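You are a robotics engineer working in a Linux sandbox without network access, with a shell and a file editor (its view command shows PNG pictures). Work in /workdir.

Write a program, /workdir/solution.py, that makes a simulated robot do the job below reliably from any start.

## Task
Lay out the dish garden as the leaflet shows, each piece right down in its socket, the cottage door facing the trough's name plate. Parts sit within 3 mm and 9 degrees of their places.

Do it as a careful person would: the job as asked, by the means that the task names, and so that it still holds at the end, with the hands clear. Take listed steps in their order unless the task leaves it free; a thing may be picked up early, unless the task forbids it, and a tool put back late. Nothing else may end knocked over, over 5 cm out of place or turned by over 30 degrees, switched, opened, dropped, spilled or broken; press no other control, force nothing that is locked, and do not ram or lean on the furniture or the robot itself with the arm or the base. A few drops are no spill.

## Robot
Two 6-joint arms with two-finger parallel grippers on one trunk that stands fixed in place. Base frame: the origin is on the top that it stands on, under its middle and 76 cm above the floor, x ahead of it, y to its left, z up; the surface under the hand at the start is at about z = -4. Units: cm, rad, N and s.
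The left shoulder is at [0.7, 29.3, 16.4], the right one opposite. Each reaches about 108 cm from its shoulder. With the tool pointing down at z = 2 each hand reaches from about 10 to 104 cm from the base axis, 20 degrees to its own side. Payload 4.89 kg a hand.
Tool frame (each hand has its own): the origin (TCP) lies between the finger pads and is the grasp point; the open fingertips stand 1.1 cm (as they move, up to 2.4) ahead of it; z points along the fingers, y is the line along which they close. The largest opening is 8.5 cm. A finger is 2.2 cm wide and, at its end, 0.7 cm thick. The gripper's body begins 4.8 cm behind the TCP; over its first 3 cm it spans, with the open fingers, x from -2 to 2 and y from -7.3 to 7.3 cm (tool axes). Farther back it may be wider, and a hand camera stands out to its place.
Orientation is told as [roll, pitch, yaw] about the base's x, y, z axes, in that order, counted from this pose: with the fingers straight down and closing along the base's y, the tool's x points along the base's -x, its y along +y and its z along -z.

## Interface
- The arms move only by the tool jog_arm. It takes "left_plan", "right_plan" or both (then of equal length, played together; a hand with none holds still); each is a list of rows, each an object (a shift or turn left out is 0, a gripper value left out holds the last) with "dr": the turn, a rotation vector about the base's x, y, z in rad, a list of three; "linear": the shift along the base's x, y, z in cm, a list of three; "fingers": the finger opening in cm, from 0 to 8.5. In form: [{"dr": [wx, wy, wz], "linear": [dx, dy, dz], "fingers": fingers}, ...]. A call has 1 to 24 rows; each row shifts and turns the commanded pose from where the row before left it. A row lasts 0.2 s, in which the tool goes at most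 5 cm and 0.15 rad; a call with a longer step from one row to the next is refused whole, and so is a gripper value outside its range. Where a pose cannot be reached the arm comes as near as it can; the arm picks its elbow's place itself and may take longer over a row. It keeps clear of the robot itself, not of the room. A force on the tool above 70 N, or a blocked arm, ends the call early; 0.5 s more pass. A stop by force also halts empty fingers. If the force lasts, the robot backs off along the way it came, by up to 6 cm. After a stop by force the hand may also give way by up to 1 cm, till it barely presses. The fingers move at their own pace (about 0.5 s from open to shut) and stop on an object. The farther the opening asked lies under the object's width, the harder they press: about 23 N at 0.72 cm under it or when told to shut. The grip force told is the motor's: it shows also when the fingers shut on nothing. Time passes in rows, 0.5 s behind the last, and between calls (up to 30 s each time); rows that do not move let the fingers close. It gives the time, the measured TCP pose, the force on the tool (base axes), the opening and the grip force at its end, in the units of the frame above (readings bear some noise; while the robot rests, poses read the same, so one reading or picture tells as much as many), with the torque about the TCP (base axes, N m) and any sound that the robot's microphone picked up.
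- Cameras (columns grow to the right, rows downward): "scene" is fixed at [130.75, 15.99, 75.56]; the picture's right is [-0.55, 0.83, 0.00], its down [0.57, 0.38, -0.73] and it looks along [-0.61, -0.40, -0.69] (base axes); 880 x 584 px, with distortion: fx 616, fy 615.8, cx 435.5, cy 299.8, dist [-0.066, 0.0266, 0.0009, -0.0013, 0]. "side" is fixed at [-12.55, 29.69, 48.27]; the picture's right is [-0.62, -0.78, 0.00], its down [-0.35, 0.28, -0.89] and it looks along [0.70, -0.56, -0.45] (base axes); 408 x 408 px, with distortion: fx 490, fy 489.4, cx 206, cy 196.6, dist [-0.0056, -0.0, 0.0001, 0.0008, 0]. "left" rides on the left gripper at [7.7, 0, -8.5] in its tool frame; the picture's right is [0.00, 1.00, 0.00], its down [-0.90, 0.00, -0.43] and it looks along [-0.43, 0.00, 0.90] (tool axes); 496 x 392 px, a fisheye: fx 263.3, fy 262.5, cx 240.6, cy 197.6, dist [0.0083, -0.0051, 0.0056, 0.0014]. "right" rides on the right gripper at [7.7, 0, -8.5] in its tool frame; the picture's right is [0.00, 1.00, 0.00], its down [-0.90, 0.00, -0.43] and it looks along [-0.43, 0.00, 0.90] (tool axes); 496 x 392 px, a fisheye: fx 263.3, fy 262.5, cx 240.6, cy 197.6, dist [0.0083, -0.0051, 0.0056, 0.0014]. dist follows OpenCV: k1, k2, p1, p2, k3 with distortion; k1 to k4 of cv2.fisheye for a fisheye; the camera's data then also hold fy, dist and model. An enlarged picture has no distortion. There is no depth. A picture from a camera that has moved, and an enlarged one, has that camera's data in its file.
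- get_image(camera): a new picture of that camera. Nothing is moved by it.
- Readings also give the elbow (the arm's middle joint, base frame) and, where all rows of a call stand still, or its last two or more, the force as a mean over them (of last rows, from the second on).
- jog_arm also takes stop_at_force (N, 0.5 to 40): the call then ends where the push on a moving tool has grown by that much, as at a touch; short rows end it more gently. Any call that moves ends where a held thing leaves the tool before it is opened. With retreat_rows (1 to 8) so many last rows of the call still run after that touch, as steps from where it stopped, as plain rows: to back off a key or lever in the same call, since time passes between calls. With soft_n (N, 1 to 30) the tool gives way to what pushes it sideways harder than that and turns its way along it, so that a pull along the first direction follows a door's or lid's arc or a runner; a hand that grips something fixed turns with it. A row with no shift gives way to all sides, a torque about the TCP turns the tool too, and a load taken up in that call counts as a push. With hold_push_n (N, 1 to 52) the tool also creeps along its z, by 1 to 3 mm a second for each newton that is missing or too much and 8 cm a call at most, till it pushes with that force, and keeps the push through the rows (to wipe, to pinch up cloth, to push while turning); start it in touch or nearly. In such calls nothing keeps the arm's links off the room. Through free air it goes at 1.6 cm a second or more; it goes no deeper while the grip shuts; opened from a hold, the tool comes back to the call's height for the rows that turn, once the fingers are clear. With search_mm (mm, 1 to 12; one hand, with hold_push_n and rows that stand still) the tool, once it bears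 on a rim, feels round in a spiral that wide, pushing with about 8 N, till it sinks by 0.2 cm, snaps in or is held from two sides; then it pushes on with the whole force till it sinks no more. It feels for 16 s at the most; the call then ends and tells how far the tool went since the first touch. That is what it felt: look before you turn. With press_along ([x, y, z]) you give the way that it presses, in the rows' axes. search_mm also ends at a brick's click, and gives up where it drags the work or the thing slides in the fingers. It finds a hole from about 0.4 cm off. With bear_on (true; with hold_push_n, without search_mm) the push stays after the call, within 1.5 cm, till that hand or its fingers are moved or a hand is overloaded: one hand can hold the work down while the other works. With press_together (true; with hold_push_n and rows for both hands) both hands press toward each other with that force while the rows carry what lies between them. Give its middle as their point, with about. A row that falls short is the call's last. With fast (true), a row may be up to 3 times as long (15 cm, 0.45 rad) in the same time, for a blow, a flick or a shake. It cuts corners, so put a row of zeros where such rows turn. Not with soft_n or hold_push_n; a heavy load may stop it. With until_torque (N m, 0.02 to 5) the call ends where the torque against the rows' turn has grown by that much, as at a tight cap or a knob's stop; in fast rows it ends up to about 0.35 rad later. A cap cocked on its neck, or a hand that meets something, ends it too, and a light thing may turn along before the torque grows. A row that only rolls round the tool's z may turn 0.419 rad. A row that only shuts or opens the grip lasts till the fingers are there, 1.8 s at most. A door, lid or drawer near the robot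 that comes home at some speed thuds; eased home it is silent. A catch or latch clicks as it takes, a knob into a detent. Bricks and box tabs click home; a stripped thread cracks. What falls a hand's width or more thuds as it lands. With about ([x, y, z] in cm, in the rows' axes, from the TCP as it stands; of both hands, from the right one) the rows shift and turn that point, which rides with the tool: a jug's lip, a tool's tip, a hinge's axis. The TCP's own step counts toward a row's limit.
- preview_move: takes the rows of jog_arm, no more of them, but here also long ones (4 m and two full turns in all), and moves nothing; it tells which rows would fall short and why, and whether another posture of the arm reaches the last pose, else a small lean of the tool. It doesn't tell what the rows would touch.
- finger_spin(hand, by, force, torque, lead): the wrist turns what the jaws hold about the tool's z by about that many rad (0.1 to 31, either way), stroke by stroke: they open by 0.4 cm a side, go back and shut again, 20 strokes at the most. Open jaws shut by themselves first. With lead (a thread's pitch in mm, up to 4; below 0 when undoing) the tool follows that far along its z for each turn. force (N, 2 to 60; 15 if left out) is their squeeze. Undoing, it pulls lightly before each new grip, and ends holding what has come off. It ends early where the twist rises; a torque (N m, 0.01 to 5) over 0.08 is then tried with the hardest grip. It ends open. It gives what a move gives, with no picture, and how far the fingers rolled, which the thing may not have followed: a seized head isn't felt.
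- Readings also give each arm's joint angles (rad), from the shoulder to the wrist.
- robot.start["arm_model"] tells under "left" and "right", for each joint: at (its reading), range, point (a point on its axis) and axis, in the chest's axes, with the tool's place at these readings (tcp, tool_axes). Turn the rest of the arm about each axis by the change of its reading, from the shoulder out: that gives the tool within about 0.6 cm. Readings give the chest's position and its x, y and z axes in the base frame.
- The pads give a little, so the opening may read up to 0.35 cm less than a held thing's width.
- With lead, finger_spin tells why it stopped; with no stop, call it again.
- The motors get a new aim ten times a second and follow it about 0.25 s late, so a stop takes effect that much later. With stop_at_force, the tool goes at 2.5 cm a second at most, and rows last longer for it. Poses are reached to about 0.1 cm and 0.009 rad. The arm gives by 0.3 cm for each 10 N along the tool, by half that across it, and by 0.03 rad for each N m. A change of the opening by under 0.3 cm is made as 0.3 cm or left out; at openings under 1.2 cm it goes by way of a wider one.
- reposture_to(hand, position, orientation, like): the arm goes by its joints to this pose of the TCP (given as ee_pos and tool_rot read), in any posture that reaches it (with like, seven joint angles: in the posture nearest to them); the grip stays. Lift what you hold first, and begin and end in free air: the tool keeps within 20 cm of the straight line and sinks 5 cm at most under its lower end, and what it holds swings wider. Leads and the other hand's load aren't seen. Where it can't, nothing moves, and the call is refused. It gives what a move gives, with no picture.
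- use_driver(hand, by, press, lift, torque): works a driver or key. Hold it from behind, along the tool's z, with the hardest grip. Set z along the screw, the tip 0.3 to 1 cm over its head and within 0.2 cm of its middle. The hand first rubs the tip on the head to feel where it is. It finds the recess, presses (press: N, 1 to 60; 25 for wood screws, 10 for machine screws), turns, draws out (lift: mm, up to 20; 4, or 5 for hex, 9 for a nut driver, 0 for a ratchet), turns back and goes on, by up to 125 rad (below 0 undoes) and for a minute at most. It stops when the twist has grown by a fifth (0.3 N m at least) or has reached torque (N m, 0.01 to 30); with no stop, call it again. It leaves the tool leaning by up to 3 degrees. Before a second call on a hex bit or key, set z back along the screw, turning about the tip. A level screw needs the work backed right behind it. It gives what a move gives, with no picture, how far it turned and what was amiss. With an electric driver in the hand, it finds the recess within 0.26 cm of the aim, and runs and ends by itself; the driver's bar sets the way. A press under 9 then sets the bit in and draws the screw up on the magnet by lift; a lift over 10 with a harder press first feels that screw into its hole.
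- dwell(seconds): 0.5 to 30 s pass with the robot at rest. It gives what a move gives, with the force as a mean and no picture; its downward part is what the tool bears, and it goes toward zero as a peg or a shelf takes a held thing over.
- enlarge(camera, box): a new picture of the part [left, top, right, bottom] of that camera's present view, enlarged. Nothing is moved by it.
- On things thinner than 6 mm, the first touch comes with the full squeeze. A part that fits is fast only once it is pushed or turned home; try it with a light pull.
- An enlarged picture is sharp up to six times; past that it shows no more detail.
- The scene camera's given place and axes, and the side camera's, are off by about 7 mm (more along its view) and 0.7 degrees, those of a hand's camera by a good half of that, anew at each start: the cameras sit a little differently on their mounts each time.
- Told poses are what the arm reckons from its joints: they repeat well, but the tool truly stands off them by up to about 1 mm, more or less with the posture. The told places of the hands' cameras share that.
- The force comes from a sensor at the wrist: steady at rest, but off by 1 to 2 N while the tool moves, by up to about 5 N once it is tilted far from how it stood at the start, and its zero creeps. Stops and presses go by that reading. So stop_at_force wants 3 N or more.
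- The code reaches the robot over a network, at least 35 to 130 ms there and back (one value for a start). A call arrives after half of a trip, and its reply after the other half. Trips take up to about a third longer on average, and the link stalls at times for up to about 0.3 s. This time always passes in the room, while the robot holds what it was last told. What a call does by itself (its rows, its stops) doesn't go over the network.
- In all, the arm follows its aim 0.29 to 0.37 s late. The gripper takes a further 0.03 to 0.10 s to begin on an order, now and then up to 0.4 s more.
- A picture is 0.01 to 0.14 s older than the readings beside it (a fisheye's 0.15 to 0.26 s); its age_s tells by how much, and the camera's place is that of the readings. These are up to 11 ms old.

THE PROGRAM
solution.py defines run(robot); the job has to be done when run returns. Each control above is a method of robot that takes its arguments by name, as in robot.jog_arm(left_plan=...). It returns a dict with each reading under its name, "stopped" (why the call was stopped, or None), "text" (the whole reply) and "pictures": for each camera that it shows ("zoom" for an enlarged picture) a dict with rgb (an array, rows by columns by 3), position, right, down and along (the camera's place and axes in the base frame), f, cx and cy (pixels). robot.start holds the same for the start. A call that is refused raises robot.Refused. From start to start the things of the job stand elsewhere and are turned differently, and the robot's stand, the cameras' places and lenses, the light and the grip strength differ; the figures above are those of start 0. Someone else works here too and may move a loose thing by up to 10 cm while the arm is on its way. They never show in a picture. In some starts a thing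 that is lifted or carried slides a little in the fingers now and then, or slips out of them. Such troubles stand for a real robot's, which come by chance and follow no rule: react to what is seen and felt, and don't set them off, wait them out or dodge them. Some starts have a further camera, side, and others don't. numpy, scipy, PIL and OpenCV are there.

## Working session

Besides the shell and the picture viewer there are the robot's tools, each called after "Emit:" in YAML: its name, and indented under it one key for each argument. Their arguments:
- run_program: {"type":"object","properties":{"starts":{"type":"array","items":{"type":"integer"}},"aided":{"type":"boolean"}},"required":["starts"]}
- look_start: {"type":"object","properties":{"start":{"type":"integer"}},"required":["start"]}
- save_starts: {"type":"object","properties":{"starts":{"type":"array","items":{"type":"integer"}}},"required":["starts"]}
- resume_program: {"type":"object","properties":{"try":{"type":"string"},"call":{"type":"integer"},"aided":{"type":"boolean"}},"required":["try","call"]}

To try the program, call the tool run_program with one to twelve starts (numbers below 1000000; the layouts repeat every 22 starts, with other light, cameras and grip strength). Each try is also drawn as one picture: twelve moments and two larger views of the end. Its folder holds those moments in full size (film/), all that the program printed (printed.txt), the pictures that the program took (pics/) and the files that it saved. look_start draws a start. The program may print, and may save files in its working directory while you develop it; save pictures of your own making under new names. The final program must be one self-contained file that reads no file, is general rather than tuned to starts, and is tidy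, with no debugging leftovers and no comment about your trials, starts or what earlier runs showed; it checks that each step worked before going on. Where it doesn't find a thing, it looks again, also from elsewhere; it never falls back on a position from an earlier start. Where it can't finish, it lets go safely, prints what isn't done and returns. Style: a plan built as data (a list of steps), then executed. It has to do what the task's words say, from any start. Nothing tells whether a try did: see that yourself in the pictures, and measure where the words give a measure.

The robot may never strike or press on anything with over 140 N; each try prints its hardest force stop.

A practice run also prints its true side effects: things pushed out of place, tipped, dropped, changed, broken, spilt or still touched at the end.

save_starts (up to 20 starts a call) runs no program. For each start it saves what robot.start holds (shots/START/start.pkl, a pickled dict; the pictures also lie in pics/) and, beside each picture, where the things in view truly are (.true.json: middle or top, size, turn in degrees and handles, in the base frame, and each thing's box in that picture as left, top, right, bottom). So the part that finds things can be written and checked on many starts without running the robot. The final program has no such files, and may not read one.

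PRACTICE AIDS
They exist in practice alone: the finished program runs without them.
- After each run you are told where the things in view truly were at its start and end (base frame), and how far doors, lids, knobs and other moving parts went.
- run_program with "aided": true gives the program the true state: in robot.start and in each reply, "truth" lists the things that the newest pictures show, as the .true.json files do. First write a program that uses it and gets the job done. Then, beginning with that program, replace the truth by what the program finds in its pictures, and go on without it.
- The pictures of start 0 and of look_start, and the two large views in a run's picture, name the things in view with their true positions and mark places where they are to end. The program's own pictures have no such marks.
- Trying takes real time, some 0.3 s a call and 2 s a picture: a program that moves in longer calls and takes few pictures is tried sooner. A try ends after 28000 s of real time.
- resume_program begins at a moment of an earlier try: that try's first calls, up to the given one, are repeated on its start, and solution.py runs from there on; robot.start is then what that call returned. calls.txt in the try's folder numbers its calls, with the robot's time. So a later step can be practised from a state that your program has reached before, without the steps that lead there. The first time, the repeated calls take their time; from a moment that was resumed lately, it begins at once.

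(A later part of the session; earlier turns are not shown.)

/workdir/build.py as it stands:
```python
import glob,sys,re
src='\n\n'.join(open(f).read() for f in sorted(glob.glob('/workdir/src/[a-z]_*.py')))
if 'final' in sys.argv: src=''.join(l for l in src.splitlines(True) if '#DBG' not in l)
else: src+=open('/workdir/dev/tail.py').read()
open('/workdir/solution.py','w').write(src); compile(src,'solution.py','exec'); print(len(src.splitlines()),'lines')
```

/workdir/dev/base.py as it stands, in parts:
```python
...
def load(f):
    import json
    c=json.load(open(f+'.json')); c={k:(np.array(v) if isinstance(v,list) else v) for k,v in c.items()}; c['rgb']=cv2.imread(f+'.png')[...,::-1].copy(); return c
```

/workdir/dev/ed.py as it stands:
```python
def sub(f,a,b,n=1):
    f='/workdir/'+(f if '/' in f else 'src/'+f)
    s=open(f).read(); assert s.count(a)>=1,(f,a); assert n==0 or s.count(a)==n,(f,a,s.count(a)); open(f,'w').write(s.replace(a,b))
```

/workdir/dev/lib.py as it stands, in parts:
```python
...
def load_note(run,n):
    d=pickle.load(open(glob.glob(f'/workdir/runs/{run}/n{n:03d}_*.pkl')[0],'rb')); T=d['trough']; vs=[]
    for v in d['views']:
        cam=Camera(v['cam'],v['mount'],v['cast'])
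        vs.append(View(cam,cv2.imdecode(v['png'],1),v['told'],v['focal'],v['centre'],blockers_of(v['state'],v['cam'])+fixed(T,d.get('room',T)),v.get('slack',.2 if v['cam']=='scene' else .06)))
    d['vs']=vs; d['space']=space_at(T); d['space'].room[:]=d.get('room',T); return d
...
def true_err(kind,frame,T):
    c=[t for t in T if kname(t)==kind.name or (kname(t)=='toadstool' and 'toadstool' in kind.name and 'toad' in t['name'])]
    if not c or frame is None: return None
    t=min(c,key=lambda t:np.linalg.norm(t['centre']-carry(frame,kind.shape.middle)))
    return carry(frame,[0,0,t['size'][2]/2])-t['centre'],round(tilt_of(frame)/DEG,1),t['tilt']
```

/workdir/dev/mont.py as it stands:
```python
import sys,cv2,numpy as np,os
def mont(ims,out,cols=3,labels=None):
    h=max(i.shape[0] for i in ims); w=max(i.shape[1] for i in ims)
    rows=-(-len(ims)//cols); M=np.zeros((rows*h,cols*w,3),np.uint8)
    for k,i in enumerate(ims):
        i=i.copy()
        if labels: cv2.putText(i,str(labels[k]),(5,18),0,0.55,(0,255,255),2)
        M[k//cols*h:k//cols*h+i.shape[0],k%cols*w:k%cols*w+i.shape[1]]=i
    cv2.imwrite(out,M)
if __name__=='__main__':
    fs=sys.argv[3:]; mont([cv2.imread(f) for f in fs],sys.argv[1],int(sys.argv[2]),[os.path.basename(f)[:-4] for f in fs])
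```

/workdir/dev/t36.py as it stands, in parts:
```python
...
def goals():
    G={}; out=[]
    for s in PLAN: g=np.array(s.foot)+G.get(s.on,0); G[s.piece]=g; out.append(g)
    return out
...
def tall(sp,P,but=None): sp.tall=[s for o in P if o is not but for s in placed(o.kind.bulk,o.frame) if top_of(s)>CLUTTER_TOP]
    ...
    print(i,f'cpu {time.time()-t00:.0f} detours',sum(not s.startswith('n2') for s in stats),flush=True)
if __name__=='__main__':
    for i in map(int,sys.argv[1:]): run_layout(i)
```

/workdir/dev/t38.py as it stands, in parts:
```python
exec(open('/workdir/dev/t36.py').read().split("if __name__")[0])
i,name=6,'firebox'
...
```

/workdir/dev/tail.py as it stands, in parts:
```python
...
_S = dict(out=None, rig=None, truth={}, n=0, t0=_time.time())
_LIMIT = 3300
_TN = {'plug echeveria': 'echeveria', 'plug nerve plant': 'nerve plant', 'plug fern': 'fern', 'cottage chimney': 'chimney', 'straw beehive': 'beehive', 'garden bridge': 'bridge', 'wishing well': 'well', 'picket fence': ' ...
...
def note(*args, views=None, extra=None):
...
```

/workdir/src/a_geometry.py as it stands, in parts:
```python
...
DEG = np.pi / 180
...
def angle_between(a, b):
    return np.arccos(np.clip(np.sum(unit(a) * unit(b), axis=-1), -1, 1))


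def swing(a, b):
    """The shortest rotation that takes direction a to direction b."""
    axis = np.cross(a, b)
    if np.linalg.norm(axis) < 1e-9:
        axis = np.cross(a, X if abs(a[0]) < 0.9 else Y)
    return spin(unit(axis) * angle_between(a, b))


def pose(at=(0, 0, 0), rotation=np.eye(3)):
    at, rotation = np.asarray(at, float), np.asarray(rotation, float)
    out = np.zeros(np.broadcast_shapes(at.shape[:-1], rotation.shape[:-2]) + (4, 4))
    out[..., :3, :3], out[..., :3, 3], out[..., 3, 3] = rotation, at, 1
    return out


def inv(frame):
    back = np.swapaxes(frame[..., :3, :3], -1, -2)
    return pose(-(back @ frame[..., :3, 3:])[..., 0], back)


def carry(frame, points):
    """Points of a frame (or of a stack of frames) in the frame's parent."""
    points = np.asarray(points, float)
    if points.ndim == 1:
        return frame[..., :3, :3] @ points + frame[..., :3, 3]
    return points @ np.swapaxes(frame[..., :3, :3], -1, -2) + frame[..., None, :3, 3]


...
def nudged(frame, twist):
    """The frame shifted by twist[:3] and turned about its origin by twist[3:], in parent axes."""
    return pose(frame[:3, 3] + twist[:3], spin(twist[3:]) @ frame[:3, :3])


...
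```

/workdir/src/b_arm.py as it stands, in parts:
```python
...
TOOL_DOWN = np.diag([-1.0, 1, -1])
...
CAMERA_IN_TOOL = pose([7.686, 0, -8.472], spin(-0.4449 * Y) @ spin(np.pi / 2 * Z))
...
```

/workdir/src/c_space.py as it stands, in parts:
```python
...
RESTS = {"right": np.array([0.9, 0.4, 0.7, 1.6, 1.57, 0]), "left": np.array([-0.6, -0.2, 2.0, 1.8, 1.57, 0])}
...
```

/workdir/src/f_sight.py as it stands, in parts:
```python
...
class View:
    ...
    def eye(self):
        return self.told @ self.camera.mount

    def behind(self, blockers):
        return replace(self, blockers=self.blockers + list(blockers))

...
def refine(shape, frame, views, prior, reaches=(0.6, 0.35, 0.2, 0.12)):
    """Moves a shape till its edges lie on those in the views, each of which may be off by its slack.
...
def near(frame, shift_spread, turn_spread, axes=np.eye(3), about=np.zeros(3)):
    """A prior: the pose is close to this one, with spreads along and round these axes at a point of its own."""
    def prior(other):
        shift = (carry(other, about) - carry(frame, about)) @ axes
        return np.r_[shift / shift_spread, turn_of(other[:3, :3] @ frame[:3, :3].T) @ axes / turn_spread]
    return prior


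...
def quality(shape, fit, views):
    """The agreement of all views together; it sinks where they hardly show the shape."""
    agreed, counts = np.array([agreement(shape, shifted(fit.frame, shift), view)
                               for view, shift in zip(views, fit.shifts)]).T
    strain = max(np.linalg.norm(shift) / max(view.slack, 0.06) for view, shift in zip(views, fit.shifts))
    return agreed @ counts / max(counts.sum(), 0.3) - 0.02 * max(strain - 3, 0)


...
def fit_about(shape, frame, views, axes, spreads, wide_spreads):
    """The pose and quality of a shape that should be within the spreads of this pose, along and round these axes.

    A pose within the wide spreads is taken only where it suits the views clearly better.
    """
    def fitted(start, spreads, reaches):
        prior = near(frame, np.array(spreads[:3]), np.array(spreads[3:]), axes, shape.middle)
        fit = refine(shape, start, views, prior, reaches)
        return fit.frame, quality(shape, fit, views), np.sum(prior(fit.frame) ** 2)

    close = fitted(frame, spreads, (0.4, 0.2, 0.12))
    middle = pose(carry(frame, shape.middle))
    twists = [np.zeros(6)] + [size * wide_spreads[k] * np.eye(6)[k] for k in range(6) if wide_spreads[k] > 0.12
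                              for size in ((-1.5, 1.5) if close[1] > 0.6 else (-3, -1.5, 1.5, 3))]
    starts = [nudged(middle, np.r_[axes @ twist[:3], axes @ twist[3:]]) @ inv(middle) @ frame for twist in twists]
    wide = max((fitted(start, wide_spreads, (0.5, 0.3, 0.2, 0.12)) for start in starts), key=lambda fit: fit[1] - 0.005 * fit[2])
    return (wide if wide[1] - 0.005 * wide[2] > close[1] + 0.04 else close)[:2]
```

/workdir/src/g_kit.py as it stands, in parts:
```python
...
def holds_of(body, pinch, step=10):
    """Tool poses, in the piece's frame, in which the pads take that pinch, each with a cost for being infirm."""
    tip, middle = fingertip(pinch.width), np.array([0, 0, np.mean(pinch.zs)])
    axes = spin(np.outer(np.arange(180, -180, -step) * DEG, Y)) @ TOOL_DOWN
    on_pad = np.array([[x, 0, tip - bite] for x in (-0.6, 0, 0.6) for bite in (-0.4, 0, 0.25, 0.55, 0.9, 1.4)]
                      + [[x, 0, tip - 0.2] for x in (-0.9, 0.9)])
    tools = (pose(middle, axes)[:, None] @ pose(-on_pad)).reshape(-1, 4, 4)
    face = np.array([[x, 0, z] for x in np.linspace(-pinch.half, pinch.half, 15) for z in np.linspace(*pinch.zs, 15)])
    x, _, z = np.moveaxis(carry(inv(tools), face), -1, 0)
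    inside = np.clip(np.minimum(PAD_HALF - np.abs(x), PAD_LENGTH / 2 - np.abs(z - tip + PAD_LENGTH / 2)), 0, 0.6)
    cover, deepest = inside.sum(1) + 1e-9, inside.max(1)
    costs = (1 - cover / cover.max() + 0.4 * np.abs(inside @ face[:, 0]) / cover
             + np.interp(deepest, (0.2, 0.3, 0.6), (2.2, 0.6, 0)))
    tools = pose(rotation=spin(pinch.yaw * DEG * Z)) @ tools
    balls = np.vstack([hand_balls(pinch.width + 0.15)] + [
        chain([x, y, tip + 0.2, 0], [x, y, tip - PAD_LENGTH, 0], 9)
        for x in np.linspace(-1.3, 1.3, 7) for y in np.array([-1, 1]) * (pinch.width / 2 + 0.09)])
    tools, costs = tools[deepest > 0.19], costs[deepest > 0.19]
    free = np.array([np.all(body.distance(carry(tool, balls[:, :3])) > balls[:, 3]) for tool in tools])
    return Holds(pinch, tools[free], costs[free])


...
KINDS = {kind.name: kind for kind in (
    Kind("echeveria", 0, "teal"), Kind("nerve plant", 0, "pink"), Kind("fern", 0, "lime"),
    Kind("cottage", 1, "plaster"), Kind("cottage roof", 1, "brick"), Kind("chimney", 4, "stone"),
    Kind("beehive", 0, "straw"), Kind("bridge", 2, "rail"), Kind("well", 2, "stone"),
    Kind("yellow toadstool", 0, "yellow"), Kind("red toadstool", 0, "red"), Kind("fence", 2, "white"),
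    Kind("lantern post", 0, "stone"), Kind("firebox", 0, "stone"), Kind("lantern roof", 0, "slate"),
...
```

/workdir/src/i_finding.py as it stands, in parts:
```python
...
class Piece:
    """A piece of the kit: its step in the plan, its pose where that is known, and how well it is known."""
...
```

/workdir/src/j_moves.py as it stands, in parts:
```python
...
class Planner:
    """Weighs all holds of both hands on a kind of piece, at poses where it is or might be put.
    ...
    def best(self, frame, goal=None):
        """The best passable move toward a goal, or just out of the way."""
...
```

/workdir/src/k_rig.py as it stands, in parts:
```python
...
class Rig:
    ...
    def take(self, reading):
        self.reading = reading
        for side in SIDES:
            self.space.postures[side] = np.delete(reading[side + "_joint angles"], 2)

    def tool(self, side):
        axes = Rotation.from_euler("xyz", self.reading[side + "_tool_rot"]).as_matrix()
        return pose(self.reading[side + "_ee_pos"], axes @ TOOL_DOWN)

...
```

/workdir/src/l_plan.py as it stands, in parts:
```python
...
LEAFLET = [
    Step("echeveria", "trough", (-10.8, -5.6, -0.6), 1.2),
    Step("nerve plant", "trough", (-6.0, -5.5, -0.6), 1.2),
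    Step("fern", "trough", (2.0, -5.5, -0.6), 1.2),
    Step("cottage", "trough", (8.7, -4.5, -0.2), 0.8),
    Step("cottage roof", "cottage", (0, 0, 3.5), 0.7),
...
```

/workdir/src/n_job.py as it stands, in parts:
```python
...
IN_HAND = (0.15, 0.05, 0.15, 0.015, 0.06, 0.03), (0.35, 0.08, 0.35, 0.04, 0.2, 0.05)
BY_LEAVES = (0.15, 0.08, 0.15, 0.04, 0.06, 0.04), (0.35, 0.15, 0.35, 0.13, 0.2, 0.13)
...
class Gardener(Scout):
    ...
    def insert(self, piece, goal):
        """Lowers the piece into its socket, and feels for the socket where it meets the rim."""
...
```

```bash
cd /workdir && cat > dev/t48.py <<'E'
exec(open('/workdir/dev/lib.py').read())
import re
for run in sorted(glob.glob('/workdir/runs/'+sys.argv[1]+'_*')):
  for line in open(run+'/out.txt'):
    m=re.match(r' *(\d+) t\d+ c\d+ sight (.*?) q (\S+) .* tilt (\S+) yaw .*moved \[(.*?)\] (\S+)(?: \| TRUE err \[(.*?)\] tilt (\S+))?',line)
    if not m: continue
    mv=np.array(m[5].split(),float); er=np.array(m[7].split(),float) if m[7] else np.zeros(3); tt=float(m[8] or m[4])
    if np.linalg.norm(mv)>.3 or float(m[6])>4 or abs(tt-float(m[4]))>3 or np.linalg.norm(er[:2])>.25 or float(m[3])<.6:
        print(run[-7:],m[1],m[2],'q',m[3],'moved',mv,m[6],'tilt',m[4],'true',m[8],'err',er)
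E
python dev/t48.py 018
```

```text
_start0 37 nerve plant q 0.90 moved [ 0.01  0.02 -0.06] 0.79 tilt 0.5 true 0 err [-0.28  0.08 -0.1 ]
_start0 44 fern q 0.58 moved [-0.05  0.05 -0.11] 4.76 tilt 4.7 true 3 err [-0.01 -0.14 -0.12]
_start0 51 cottage q 0.87 moved [ 0.06 -0.27 -0.23] 4.00 tilt 3.9 true 4 err [ 0.01 -0.13 -0.06]
start14 25 echeveria q 0.90 moved [ 0.19 -0.28 -0.07] 1.65 tilt 2.0 true 0 err [-0.17 -0.04 -0.06]
start14 108 yellow toadstool q 0.66 moved [ 0.05  0.29 -0.07] 0.90 tilt 1.3 true 0 err [ 0.12  0.12 -0.08]
start14 129 fence q 0.62 moved [-0.82  0.12 -0.03] 1.57 tilt 1.4 true 0 err [-0.1   0.28  0.02]
start14 130 fence q 0.63 moved [ 0.05  0.   -0.01] 0.33 tilt 0.3 true 1 err [-0.06  0.29 -0.02]
start17 27 echeveria q 0.90 moved [0.08 0.06 0.  ] 0.78 tilt 1.0 true 1 err [ 0.23 -0.13  0.05]
start17 68 chimney q 0.75 moved [ 0.22 -0.07 -0.04] 0.29 tilt 0.5 true 0 err [ 0.25 -0.05  0.05]
start21 26 echeveria q 0.56 moved [ 0.03 -0.1  -0.01] 1.21 tilt 1.4 true 1 err [-0.18  0.2  -0.06]
start21 45 fern q 0.80 moved [ 0.17 -0.22  0.25] 3.16 tilt 3.3 true 5 err [ 0.29 -0.21  0.04]
start21 60 cottage roof q 0.88 moved [-0.   -0.01 -0.43] 1.53 tilt 1.6 true 1 err [-0.04  0.02  0.03]
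start21 175 lantern roof q 0.51 moved [ 0.05  0.02 -0.01] 0.35 tilt 0.3 true 0 err [ 0.13 -0.15 -0.03]
_start5 34 echeveria q 0.91 moved [ 0.27  0.14 -0.01] 0.44 tilt 0.4 true 1 err [ 0.04 -0.09  0.05]
_start5 111 red toadstool q 0.56 moved [0.01 0.08 0.04] 0.33 tilt 0.2 true 0 err [ 0.07  0.   -0.  ]
_start5 125 fence q 0.59 moved [ 0.06  0.09 -0.01] 1.43 tilt 1.1 true 0 err [ 0.08  0.12 -0.01]
_start5 148 firebox q 0.92 moved [-0.35 -0.02 -0.09] 9.66 tilt 9.7 true 1 err [-0.15 -0.02 -0.02]
_start5 149 firebox q 0.91 moved [0.02 0.03 0.01] 0.98 tilt 1.2 true 9 err [-0.15 -0.02 -0.12]
_start5 153 firebox q 0.92 moved [-0.02  0.   -0.01] 0.77 tilt 0.7 true 8 err [-0.07  0.04 -0.12]
_start5 157 firebox q 0.92 moved [-0.03 -0.02 -0.01] 0.52 tilt 0.3 true 8 err [-0.15  0.02 -0.05]
_start8 36 nerve plant q 0.91 moved [-0.26  0.19 -0.03] 5.30 tilt 5.2 true 6 err [0.22 0.06 0.01]
_start8 61 cottage roof q 0.47 moved [ 0.03 -0.    0.12] 5.95 tilt 5.6 true 8 err [ 0.01  0.12 -0.02]
_start8 98 bridge q 0.57 moved [0.17 0.03 0.  ] 0.27 tilt 0.2 true 0 err [ 0.11 -0.   -0.03]
_start8 142 fence q 0.56 moved [0.04 0.01 0.03] 0.77 tilt 0.6 true 0 err [ 0.07 -0.01  0.03]
_start8 163 firebox q 0.91 moved [-0.33 -0.05 -0.18] 9.01 tilt 9.0 true 1 err [-0.12  0.02  0.04]
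_start8 164 firebox q 0.90 moved [0.02 0.02 0.  ] 1.16 tilt 1.2 true 10 err [-0.14  0.12  0.06]
_start8 172 lantern roof q 0.58 moved [ 0.07 -0.02 -0.03] 0.22 tilt 0.2 true 0 err [ 0.06  0.   -0.02]
```

```bash
cd /workdir && cat > dev/t49.py <<'E'
exec(open('/workdir/dev/lib.py').read())
import re
def nominal(T):
    G={}; out=[]
    for s in LEAFLET: g=np.array(s.foot)+G.get(s.on,0); G[s.piece]=g; out.append(T@pose(g))
    return out
def both(shape, frame, views, axes, spreads, wide_spreads):
    def fitted(start, spreads, reaches):
        prior = near(frame, np.array(spreads[:3]), np.array(spreads[3:]), axes, shape.middle)
        fit = refine(shape, start, views, prior, reaches)
        return fit.frame, quality(shape, fit, views), np.sum(prior(fit.frame) ** 2)
    close = fitted(frame, spreads, (0.4, 0.2, 0.12))
    middle = pose(carry(frame, shape.middle))
    twists = [np.zeros(6)] + [size * wide_spreads[k] * np.eye(6)[k] for k in range(6) if wide_spreads[k] > 0.12
                              for size in ((-1.5, 1.5) if close[1] > 0.6 else (-3, -1.5, 1.5, 3))]
    starts = [nudged(middle, np.r_[axes @ twist[:3], axes @ twist[3:]]) @ inv(middle) @ frame for twist in twists]
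    wide = max((fitted(start, wide_spreads, (0.5, 0.3, 0.2, 0.12)) for start in starts), key=lambda fit: fit[1] - 0.005 * fit[2])
    return close,wide
for run in sorted(glob.glob('/workdir/runs/'+sys.argv[1]+'_*')):
  run=run.split('/')[-1]
  for line in open(f'/workdir/runs/{run}/out.txt'):
    m=re.match(r' *(\d+) t\d+ c\d+ sight (.*?) q (\S+) .* tilt (\S+) yaw .*moved \[(.*?)\] (\S+)(?: \| TRUE err \[(.*?)\] tilt (\S+))?',line)
    if not m: continue
    n=int(m[1]); d=load_note(run,n); kind=KINDS[m[2]]; shape=kind.shape; T=d['trough']; N=nominal(T)
    idx=min([i for i,s in enumerate(LEAFLET) if s.piece==kind.name],key=lambda i:np.linalg.norm((N[i]-d['frame'])[:2,3]))
    others=[(KINDS[k].shape,N[i] if seated else f) for i,(k,f,seated) in enumerate(d['pieces']) if f is not None and i!=idx]
    views=[v.behind(others) for v in d['vs']]
    side=views[0].camera.name; S=d['state']; tool=pose(S[side+'_ee_pos'],Rotation.from_euler('xyz',S[side+'_tool_rot']).as_matrix()@TOOL_DOWN)
    ref=d['frame']; f0=pose(ref[:3,3]-np.array(m[5].split(),float),swing(ref[:3,2],Z)@ref[:3,:3])
    c,w=both(shape,f0,views,tool[:3,:3],*(BY_LEAVES if kind.leafy else IN_HAND))
    if w[1]-.005*w[2]>c[1]+.02:
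        TT=d['truth'].get('things',[]); ec,ew=true_err(kind,c[0],TT),true_err(kind,w[0],TT)
        print(run[-7:],n,kind.name,f'close {c[1]:.2f} ({c[2]:.0f}) wide {w[1]:.2f} ({w[2]:.1f}) gain {w[1]-.005*w[2]-c[1]:.3f}','close err',ec,'wide err',ew,flush=True)
E
python dev/t49.py 018
```

```text
_start0 44 fern close 0.40 (1) wide 0.57 (1.2) gain 0.161 close err (array([ 0.06,  0.12, -0.03]), np.float64(1.9), 3) wide err (array([ 0.01, -0.18, -0.16]), np.float64(5.3), 3)
_start0 51 cottage close 0.77 (3) wide 0.86 (1.7) gain 0.081 close err (array([ 0.  , -0.03,  0.02]), np.float64(1.8), 4) wide err (array([ 0.01, -0.13, -0.06]), np.float64(3.9), 4)
_start0 113 red toadstool close 0.61 (1) wide 0.63 (0.5) gain 0.021 close err (array([-0.01, -0.08,  0.05]), np.float64(0.2), 0) wide err (array([-0.03, -0.13,  0.09]), np.float64(0.5), 0)
_start0 150 firebox close 0.64 (3) wide 0.67 (1.1) gain 0.024 close err (array([0.  , 0.05, 0.02]), np.float64(1.0), 2) wide err (array([0.02, 0.04, 0.01]), np.float64(2.0), 2)
start14 25 echeveria close 0.89 (11) wide 0.93 (4.8) gain 0.020 close err (array([-0.18, -0.04, -0.06]), np.float64(2.5), 0) wide err (array([-0.17, -0.14, -0.08]), np.float64(1.0), 0)
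start14 74 chimney close 0.59 (1) wide 0.67 (5.3) gain 0.054 close err (array([-0.05,  0.08, -0.07]), np.float64(0.7), 3) wide err (array([-0.03,  0.17, -0.09]), np.float64(3.2), 3)
start14 108 yellow toadstool close 0.54 (4) wide 0.66 (6.1) gain 0.092 close err (array([ 0.05,  0.03, -0.07]), np.float64(0.1), 0) wide err (array([ 0.11,  0.13, -0.07]), np.float64(0.8), 0)
start14 115 red toadstool close 0.53 (3) wide 0.60 (3.2) gain 0.051 close err (array([-0.05,  0.02,  0.02]), np.float64(0.5), 1) wide err (array([-0.12, -0.01,  0.03]), np.float64(1.7), 1)
start14 129 fence close 0.47 (7) wide 0.60 (8.9) gain 0.087 close err (array([0.71, 0.22, 0.13]), np.float64(0.8), 0) wide err (array([-0.11,  0.27,  0.02]), np.float64(1.2), 0)
start17 81 beehive close 0.75 (2) wide 0.77 (1.2) gain 0.022 close err (array([-0.06, -0.  , -0.05]), np.float64(0.7), 2) wide err (array([-0.18, -0.13, -0.07]), np.float64(1.7), 2)
start17 116 red toadstool close 0.62 (0) wide 0.65 (0.7) gain 0.030 close err (array([-0.04,  0.08, -0.04]), np.float64(2.0), 0) wide err (array([-0.05,  0.36,  0.04]), np.float64(0.5), 0)
start17 137 lantern post close 0.66 (4) wide 0.70 (2.8) gain 0.024 close err (array([ 0.05, -0.05,  0.03]), np.float64(0.8), 1) wide err (array([ 0.08, -0.09,  0.02]), np.float64(1.0), 1)
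start21 75 beehive close 0.86 (2) wide 0.89 (1.3) gain 0.022 close err (array([-0.17, -0.16, -0.07]), np.float64(0.9), 1) wide err (array([-0.27, -0.29, -0.1 ]), np.float64(3.1), 1)
start21 125 fence close 0.66 (1) wide 0.79 (0.2) gain 0.127 close err (array([ 0.04, -0.04,  0.08]), np.float64(1.0), 0) wide err (array([ 0.01, -0.07,  0.06]), np.float64(2.1), 0)
_start5 78 beehive close 0.81 (1) wide 0.84 (0.5) gain 0.031 close err (array([ 0.02, -0.13, -0.02]), np.float64(1.1), 0) wide err (array([-0.03, -0.19, -0.06]), np.float64(1.6), 0)
_start5 148 firebox close 0.81 (1) wide 0.92 (1.6) gain 0.107 close err (array([-0.04,  0.  ,  0.06]), np.float64(0.9), 1) wide err (array([-0.16, -0.03, -0.05]), np.float64(9.9), 1)
_start8 91 beehive close 0.59 (0) wide 0.67 (5.9) gain 0.055 close err (array([ 0.01, -0.07,  0.01]), np.float64(0.3), 2) wide err (array([-0.12,  0.07, -0.14]), np.float64(27.1), 2)
_start8 163 firebox close 0.82 (1) wide 0.92 (1.2) gain 0.094 close err (array([0.01, 0.04, 0.17]), np.float64(0.4), 1) wide err (array([-0.12,  0.02,  0.03]), np.float64(8.5), 1)
```

```bash
cd /workdir && python - <<'E'
import sys; sys.path.insert(0,'dev')
from ed import sub
sub('f_sight.py','''    A pose within the wide spreads is taken only where it suits the views clearly better.''','''    A pose within the wide spreads is taken only where no close one suits the views well, and it suits them clearly better.''')
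sub('f_sight.py','''    close = fitted(frame, spreads, (0.4, 0.2, 0.12))
''','''    close = fitted(frame, spreads, (0.4, 0.2, 0.12))
    if close[1] > 0.78:
        return close[:2]
''')
sub('f_sight.py','close[1] + 0.04 else','close[1] + 0.06 else')
sub('dev/tail.py','_LIMIT = 3300','_LIMIT = 7000')
E
python dev/t39.py 018_start0 sight | cut -c1-175; python dev/t39.py 018_start21 sight | cut -c1-175
```

```text
30 echeveria T0  | q 0.92 d [-0.01 -0.01 -0.02] t 0 | q 0.92 d [-0.06 -0.06 -0.09] t 1 | q 0.80 d [-0.82 -0.81 -0.44] t 16 [('r', 0.81, [-0.06, -0.06]), ('s', 0.82, [0.0, -0.0
37 nerve pla T0  | q 0.89 d [-0.01  0.01 -0.  ] t 1 | q 0.89 d [-0.03  0.02 -0.04] t 1 | q 0.87 d [-0.16  0.11 -0.15] t 1 [('r', 0.8, [-0.09, 0.01]), ('s', 0.87, [0.01, 0.01])
44 fern      T3  | q 0.56 d [-0.01 -0.01 -0.03] t 5 | q 0.58 d [0.01 0.24 0.21] t 18 | q 0.65 d [-0.    0.04 -0.47] t 15 [('r', 0.68, [-0.06, -0.1]), ('s', 0.85, [0.0, 0.01])]
51 cottage   T4  | q 0.87 d [ 0.01 -0.02 -0.  ] t 4 | q 0.78 d [ 0.    0.18 -0.2 ] t 2 | q 0.87 d [-0.   -0.08  0.02] t 5 [('r', 0.79, [0.06, -0.12]), ('s', 0.78, [0.0, 0.0])]
58 cottage r T1  | q 0.77 d [ 0.01 -0.01  0.  ] t 2 | q 0.77 d [ 0.02 -0.02  0.  ] t 2 | q 0.77 d [ 0.02 -0.    0.  ] t 2 [('r', 0.48, [-0.05, 0.04]), ('s', 0.78, [0.01, 0.01]
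72 chimney   T1  | q 0.89 d [-0.01  0.03 -0.  ] t 1 | q 0.89 d [-0.    0.04  0.  ] t 1 | q 0.79 d [-0.25  0.05  0.03] t 5 [('l', 0.77, [0.07, 0.2]), ('s', 0.91, [0.0, -0.0])] 
79 beehive   T2  | q 0.87 d [-0.04  0.   -0.03] t 1 | q 0.88 d [-0.05  0.06 -0.1 ] t 2 | q 0.83 d [-0.57 -0.51 -0.19] t 21 [('l', 0.69, [-0.05, 0.16]), ('s', 0.8, [-0.0, 0.0])
86 bridge    T0  | q 0.88 d [-0.01  0.    0.  ] t 1 | q 0.78 d [-0.    0.55 -0.22] t 14 | q 0.88 d [-0.01 -0.02 -0.  ] t 0 [('l', 0.82, [-0.12, 0.06]), ('s', 0.84, [0.0, 0.01]
93 well      T0  | q 0.78 d [ 0. -0.  0.] t 0 | q 0.75 d [0.02 0.09 0.05] t 3 | q 0.79 d [-0.01 -0.03 -0.05] t 0 [('r', 0.85, [0.0, -0.09]), ('s', 0.81, [0.0, 0.01])] 0.7s
106 yellow to T1  | q 0.75 d [-0.03 -0.04 -0.01] t 0 | q 0.75 d [-0.05 -0.05 -0.02] t 0 | q 0.76 d [-0.11 -0.36  0.01] t 5 [('l', 0.68, [-0.09, 0.12]), ('s', 0.82, [-0.0, 0.0]
113 red toads T0  | q 0.62 d [-0.   -0.05  0.02] t 0 | q 0.62 d [ 0.   -0.44  0.02] t 7 | q 0.55 d [0.01 0.78 0.05] t 16 [('r', 0.85, [0.04, -0.16]), ('s', 0.86, [0.0, -0.0])]
120 fence     T0  | q 0.79 d [ 0.01 -0.    0.  ] t 1 | q 0.79 d [0.02 0.05 0.01] t 1 | q 0.79 d [ 0.01 -0.09 -0.01] t 2 [('r', 0.78, [0.07, -0.09]), ('s', 0.74, [-0.0, -0.0])]
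129 fence     T0  | q 0.75 d [0.05 0.03 0.01] t 0 | q 0.74 d [ 0.02  0.03 -0.01] t 0 | q 0.71 d [0.35 0.11 0.12] t 7 [('r', 0.78, [0.03, 0.04]), ('s', 0.7, [-0.0, 0.01])] 0.9s
137 lantern p T2  | q 0.85 d [-0.01 -0.   -0.02] t 1 | q 0.86 d [-0.01 -0.01 -0.04] t 2 | q 0.87 d [-0.08 -0.09 -0.13] t 2 [('l', 0.75, [-0.1, 0.11]), ('s', 0.77, [-0.0, 0.0])
150 firebox   T2  | q 0.67 d [ 0.03 -0.02 -0.01] t 2 | q 0.67 d [ 0.03 -0.02 -0.02] t 2 | q 0.68 d [ 0.05 -0.04 -0.02] t 2 [('r', 0.81, [0.01, -0.0]), ('s', 0.81, [-0.01, 0.0]
157 lantern r T0  | q 0.79 d [ 0.02  0.   -0.  ] t 1 | q 0.79 d [ 0.02  0.   -0.01] t 1 | q 0.79 d [ 0.03 -0.03 -0.01] t 1 [('r', 0.8, [0.03, -0.09]), ('s', 0.81, [-0.01, 0.0]
26 echeveria T1  | q 0.58 d [ 0.01 -0.02  0.03] t 2 | q 0.58 d [ 0.04 -0.03  0.06] t 3 | q 0.58 d [-0.11  0.05 -0.46] t 5 [('r', 0.0, [0.0, 0.0]), ('s', 0.0, [0.0, 0.0])] 1.9s
31 echeveria T3  | q 0.80 d [0.01 0.02 0.  ] t 3 | q 0.81 d [0.02 0.05 0.  ] t 4 | q 0.80 d [ 0.03  0.04 -0.  ] t 4 [('l', 0.77, [0.1, -0.07]), ('s', 0.9, [-0.0, -0.0])] 1.2s
38 nerve pla T2  | q 0.87 d [-0. -0. -0.] t 2 | q 0.88 d [-0.05 -0.03 -0.06] t 3 | q 0.87 d [-0.12 -0.07 -0.12] t 4 [('r', 0.87, [-0.11, 0.04]), ('s', 0.91, [-0.01, -0.01])] 0
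45 fern      T5  | q 0.79 d [ 0.01 -0.05  0.01] t 4 | q 0.83 d [ 0.03 -0.32 -0.18] t 4 | q 0.84 d [ 0.03 -0.64 -0.25] t 4 [('l', 0.87, [0.05, -0.09]), ('s', 0.92, [-0.01, 0.01
53 cottage   T0  | q 0.83 d [ 0.01  0.01 -0.  ] t 0 | q 0.83 d [ 0.01  0.01 -0.01] t 0 | q 0.83 d [ 0.01  0.02 -0.01] t 0 [('r', 0.78, [-0.09, 0.14]), ('s', 0.89, [-0.0, -0.01
60 cottage r T1  | q 0.87 d [-0.01 -0.01 -0.09] t 1 | q 0.89 d [-0.01  0.01 -0.14] t 1 | q 0.89 d [-0.01 -0.03 -0.15] t 0 [('r', 0.88, [-0.06, 0.1]), ('s', 0.93, [0.0, -0.0])]
68 chimney   T1  | q 0.60 d [-0.    0.01 -0.  ] t 1 | q 0.59 d [-0.   -0.02 -0.06] t 2 | q 0.60 d [ 0.   -0.32 -0.4 ] t 3 [('r', 0.87, [-0.04, 0.04]), ('s', 0.9, [0.01, 0.0])]
75 beehive   T1  | q 0.88 d [-0.12 -0.1  -0.02] t 1 | q 0.89 d [-0.21 -0.2  -0.05] t 2 | q 0.78 d [-0.94 -0.94  0.  ] t 18 [('r', 0.85, [-0.15, 0.06]), ('s', 0.88, [-0.0, -0.0
83 bridge    T1  | q 0.85 d [-0.01 -0.01 -0.  ] t 1 | q 0.80 d [-0.01  0.45 -0.12] t 11 | q 0.86 d [-0.02 -0.02 -0.01] t 1 [('r', 0.81, [-0.1, 0.03]), ('s', 0.87, [-0.0, -0.01
90 well      T0  | q 0.76 d [0.01 0.   0.  ] t 1 | q 0.77 d [ 0.02 -0.01 -0.01] t 1 | q 0.76 d [ 0.02 -0.07 -0.04] t 1 [('r', 0.86, [-0.12, 0.04]), ('s', 0.85, [-0.0, 0.0])] 1
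97 yellow to T0  | q 0.72 d [ 0.03 -0.02  0.  ] t 1 | q 0.72 d [ 0.03 -0.   -0.01] t 1 | q 0.66 d [ 0.34 -1.12  0.11] t 20 [('r', 0.81, [-0.09, 0.04]), ('s', 0.84, [-0.0, -0.0
104 red toads T0  | q 0.76 d [0.   0.03 0.02] t 2 | q 0.75 d [ 0.01  0.02 -0.  ] t 2 | q 0.75 d [-0.05 -0.25 -0.22] t 3 [('r', 0.89, [-0.13, 0.08]), ('s', 0.9, [-0.0, -0.0])] 
111 fence     T1  | q 0.79 d [ 0.02 -0.01  0.  ] t 1 | q 0.79 d [ 0.02  0.   -0.01] t 0 | q 0.79 d [ 0.02 -0.08 -0.01] t 2 [('l', 0.83, [-0.01, -0.01]), ('s', 0.84, [-0.01, -0
125 fence     T0  | q 0.54 d [-0.63 -0.63  0.13] t 21 | q 0.82 d [-0.58 -0.56  0.08] t 13 | q 0.07 d [ 0.15  0.16 -0.53] t 17 [('l', 0.0, [0.0, 0.0]), ('s', 0.9, [-0.03, 0.07]
130 fence     T0  | q 0.64 d [-0.  0. -0.] t 0 | q 0.63 d [-0.03 -0.02 -0.04] t 3 | q 0.65 d [ 0.02  0.   -0.04] t 0 [('r', 0.79, [-0.06, 0.08]), ('s', 0.9, [-0.0, -0.0])] 1.6
143 lantern p T0  | q 0.88 d [ 0.04 -0.04  0.01] t 0 | q 0.88 d [ 0.06 -0.04  0.01] t 0 | q 0.88 d [ 0.05 -0.03 -0.01] t 0 [('l', 0.0, [0.0, 0.0]), ('s', 0.88, [-0.02, 0.06])]
148 lantern p T0  | q 0.73 d [ 0.04  0.02 -0.  ] t 1 | q 0.73 d [ 0.02  0.01 -0.01] t 1 | q 0.70 d [0.18 0.14 0.03] t 4 [('l', 0.78, [-0.01, 0.11]), ('s', 0.81, [-0.0, -0.0])]
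155 firebox   T0  | q 0.80 d [-0. -0. -0.] t 1 | q 0.81 d [-0.01 -0.01 -0.01] t 1 | q 0.81 d [-0.11 -0.13 -0.06] t 1 [('r', 0.79, [-0.12, 0.01]), ('s', 0.0, [0.0, 0.0])] 0.5s
175 lantern r T0  | q 0.47 d [0.01 0.01 0.01] t 0 | q 0.47 d [-0.36  0.38 -0.32] t 11 | q 0.44 d [ 0.42 -0.42 -0.61] t 19 [('l', 0.74, [0.08, -0.08]), ('s', 0.69, [0.01, 0.02]
```

```bash
cd /workdir && python - <<'E'
import sys; sys.path.insert(0,'dev')
from ed import sub
sub('f_sight.py','''    A pose within the wide spreads is taken only where no close one suits the views well, and it suits them clearly better.''','''    A pose within the wide spreads is taken only where it suits the views clearly better.''')
sub('f_sight.py','''    if close[1] > 0.78:
        return close[:2]
''','')
sub('g_kit.py','''    """Tool poses, in the piece's frame, in which the pads take that pinch, each with a cost for being infirm."""''',
'''    """Tool poses, in the piece's frame, in which the pads take that pinch, each with a cost.

    A hold costs more where it is infirm, and where the hand's camera would look along the piece and miss a tilt.
    """''')
sub('g_kit.py','''             + np.interp(deepest, (0.2, 0.3, 0.6), (2.2, 0.6, 0)))
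''','''             + np.interp(deepest, (0.2, 0.3, 0.6), (2.2, 0.6, 0))
             + np.interp(angle_between(carry(tools, CAMERA_IN_TOOL[:3, 3]) - middle, Z) / DEG, (12, 24), (0.8, 0)))
''')
E
cat > dev/t50.py <<'E'
exec(open('/workdir/dev/t36.py').read().split("if __name__")[0])
for run,n,name in (('018_start5',145,'firebox'),('018_start8',160,'firebox')):
    d=load_note(run,n); sp=d['space']; sp.postures={k:v.copy() for k,v in RESTS.items()}
    P=[Piece(KINDS[k],s,f,True) for (k,f,_),s in zip(d['pieces'],LEAFLET)]; p=next(p for p in P if p.kind.name==name)
    G=goals()
    for o,g,(_,_,seated) in zip(P,G,d['pieces']):
        if seated: o.frame=sp.trough@pose(g)
    tall(sp,P); m=Planner(sp,p.kind,[o for o in P if o is not p],[]).best(d['frame'],sp.trough@pose(G[P.index(p)]))
    print(m.side,m.purpose,round(m.cost,2),angle_between(m.take[:3,2],-Z)/DEG,angle_between(m.put[:3,2],-Z)/DEG,angle_between(carry(m.put,CAMERA_IN_TOOL[:3,3])-m.put[:3,3],Z)/DEG)
E
ls runs/018_start8/*confirm.pkl | tail -4; python dev/t50.py
```

```text
runs/018_start8/n147_confirm.pkl
runs/018_start8/n155_confirm.pkl
runs/018_start8/n160_confirm.pkl
runs/018_start8/n169_confirm.pkl
right seat 1.83 40.37584531782814 50.01078031554396 92.22584335246256
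right seat 1.87 39.93852917159492 50.00000000000001 92.2150630437056
```

```bash
cd /workdir && ls runs/018_start21/*.jpg | tail -12 | tr '\n' ' '; python dev/stack.py b.jpg 018_start21 155 157 2>&1 | tail -1; cat dev/stack.py; python - <<'E'
import json,glob
f=glob.glob('/workdir/shots/0/pics/000_scene.true.json')[0]
d=json.load(open(f)); print(d.keys()); 
for t in d['things'][:20]: print({k:v for k,v in t.items() if k not in('box',)})
E
```

```text
runs/018_start21/n145_confirm.jpg runs/018_start21/n148_sight.jpg runs/018_start21/n150_check.jpg runs/018_start21/n152_confirm.jpg runs/018_start21/n155_sight.jpg runs/018_start21/n157_check.jpg runs/018_start21/n158_study.jpg runs/018_start21/n160_confirm.jpg runs/018_start21/n166_confirm.jpg runs/018_start21/n172_confirm.jpg runs/018_start21/n175_sight.jpg runs/018_start21/n177_check.jpg import sys,cv2,numpy as np,glob
out,run=sys.argv[1:3]
ims=[]
for n in sys.argv[3:]:
    f=glob.glob(f'/workdir/runs/{run}/n{int(n):03d}_*.jpg')[0]
    im=cv2.imread(f); cv2.putText(im,f.split('/')[-1][:-4],(5,20),0,0.6,(255,255,255),2); ims.append(im)
w=max(i.shape[1] for i in ims)
im=np.vstack([np.pad(i,((0,0),(0,w-i.shape[1]),(0,0))) for i in ims])
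s=min(1,1500/max(im.shape[:2]))
cv2.imwrite('/workdir/v/'+out,cv2.resize(im,None,fx=s,fy=s,interpolation=cv2.INTER_AREA))
dict_keys(['time_s', 'things'])
{'name': 'cottage', 'centre': [48.5, -31.8, -0.7], 'size': [4.6, 3.6, 4.2], 'yaw': -180.0, 'tilt': 0, 'foot_top_z': [-2.8, 1.4]}
{'name': 'cottage roof', 'centre': [61.2, -14.4, -1.1], 'size': [5.4, 4.4, 3.3], 'yaw': -57.0, 'tilt': 0, 'foot_top_z': [-2.8, 0.5]}
{'name': 'cottage chimney', 'centre': [35.3, -23.7, -1.1], 'size': [1.4, 1.4, 3.4], 'yaw': -9.0, 'tilt': 0, 'foot_top_z': [-2.8, 0.6]}
{'name': 'plug fern', 'centre': [102.7, -40.3, -2.5], 'size': [3.7, 3.3, 5.9], 'yaw': -37.0, 'tilt': 85, 'foot_top_z': [-5.3, 0.2]}
{'name': 'garden toadstool', 'centre': [63.3, -4.7, -0.7], 'size': [2.5, 2.5, 4.2], 'yaw': 103.0, 'tilt': 0, 'foot_top_z': [-2.8, 1.5]}
{'name': 'picket fence', 'centre': [40.5, -24.5, -0.8], 'size': [4.6, 0.6, 4.0], 'yaw': -180.0, 'tilt': 0, 'foot_top_z': [-2.8, 1.2]}
{'name': 'wishing well', 'centre': [50.1, -0.9, -1.3], 'size': [3.0, 2.6, 5.3], 'yaw': -122.0, 'tilt': 0, 'foot_top_z': [-4.0, 1.3]}
{'name': 'plug nerve plant', 'centre': [105.8, -18.6, -0.3], 'size': [3.3, 3.3, 4.9], 'yaw': 171.0, 'tilt': 0, 'foot_top_z': [-2.8, 2.1]}
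{'name': 'lantern post', 'centre': [53.8, -23.0, -0.6], 'size': [2.4, 2.4, 4.3], 'yaw': -140.0, 'tilt': 0, 'foot_top_z': [-2.8, 1.5]}
{'name': 'picket fence', 'centre': [40.5, -17.4, -0.8], 'size': [4.6, 0.6, 4.0], 'yaw': 180.0, 'tilt': 0, 'foot_top_z': [-2.8, 1.2]}
{'name': 'garden bridge', 'centre': [60.8, -28.3, -0.9], 'size': [6.2, 2.4, 3.8], 'yaw': 23.0, 'tilt': 0, 'foot_top_z': [-2.8, 1.0]}
{'name': 'lantern firebox', 'centre': [94.2, -37.9, -2.9], 'size': [2.3, 2.3, 2.4], 'yaw': -175.0, 'tilt': 90, 'foot_top_z': [-4.4, -1.3]}
{'name': 'garden toadstool', 'centre': [22.4, -23.9, -1.9], 'size': [2.5, 2.5, 4.2], 'yaw': 147.0, 'tilt': 163, 'foot_top_z': [-4.4, 0.5]}
{'name': 'plug echeveria', 'centre': [41.1, -38.5, -1.4], 'size': [2.9, 2.6, 5.2], 'yaw': -36.0, 'tilt': 0, 'foot_top_z': [-4.0, 1.2]}
{'name': 'lantern roof', 'centre': [23.5, -10.3, -2.9], 'size': [3.4, 3.4, 2.2], 'yaw': 147.0, 'tilt': 0, 'foot_top_z': [-4.0, -1.8]}
{'name': 'straw beehive', 'centre': [81.7, -7.0, -0.8], 'size': [2.6, 2.6, 4.1], 'yaw': -170.0, 'tilt': 0, 'foot_top_z': [-2.8, 1.3]}
```

View /workdir/runs/018_start21/film.png

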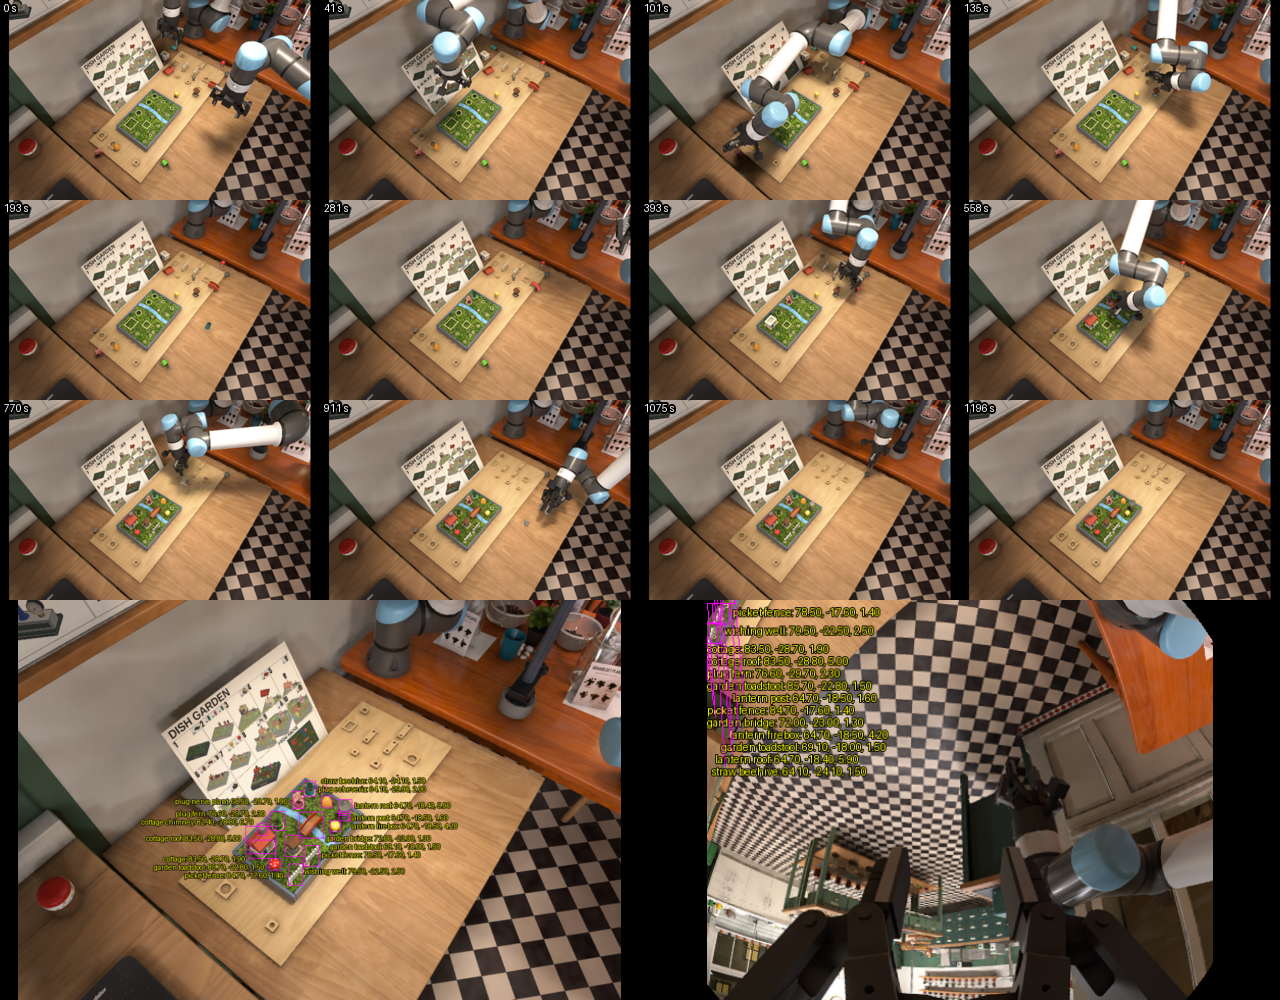

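View /workdir/v/b.jpg

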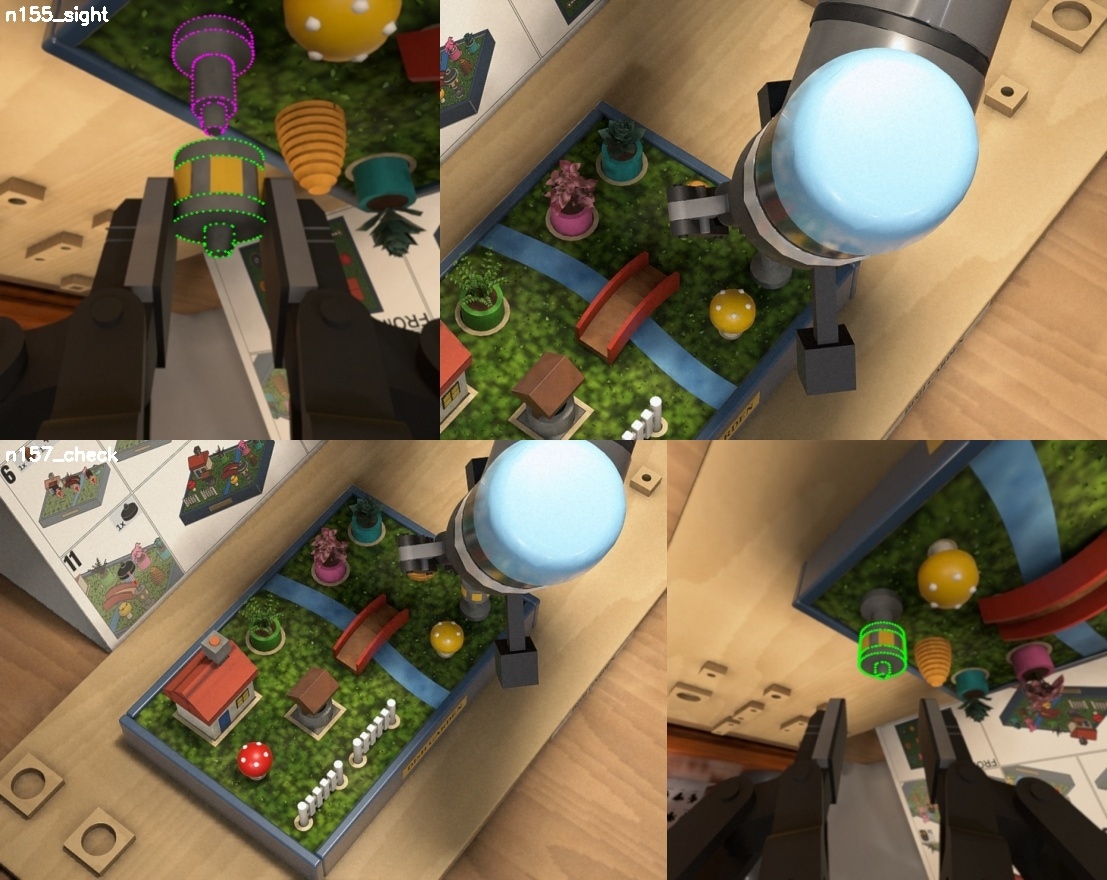

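View /workdir/v/leaf_b.png

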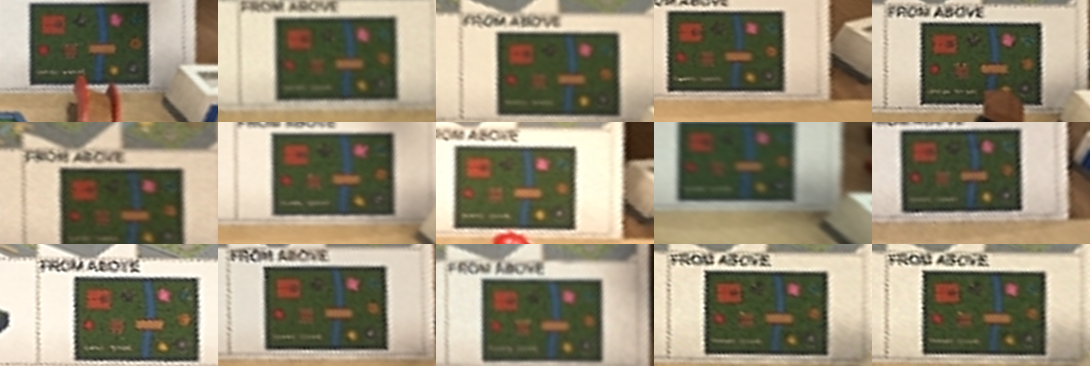

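```bash
cd /workdir && python - <<'E'
import sys; sys.path.insert(0,'dev')
from ed import sub
sub('dev/tail.py','''    note('end', 'cpu\'''','''    import json
    t = robot.get_image(camera='scene').get('truth')
    if t:
        json.dump(t if isinstance(t, dict) else dict(things=t), open('end.json', 'w'), default=lambda a: a.tolist())
    note('end', 'cpu\'''')
E
python build.py
```

```text
2511 lines
```

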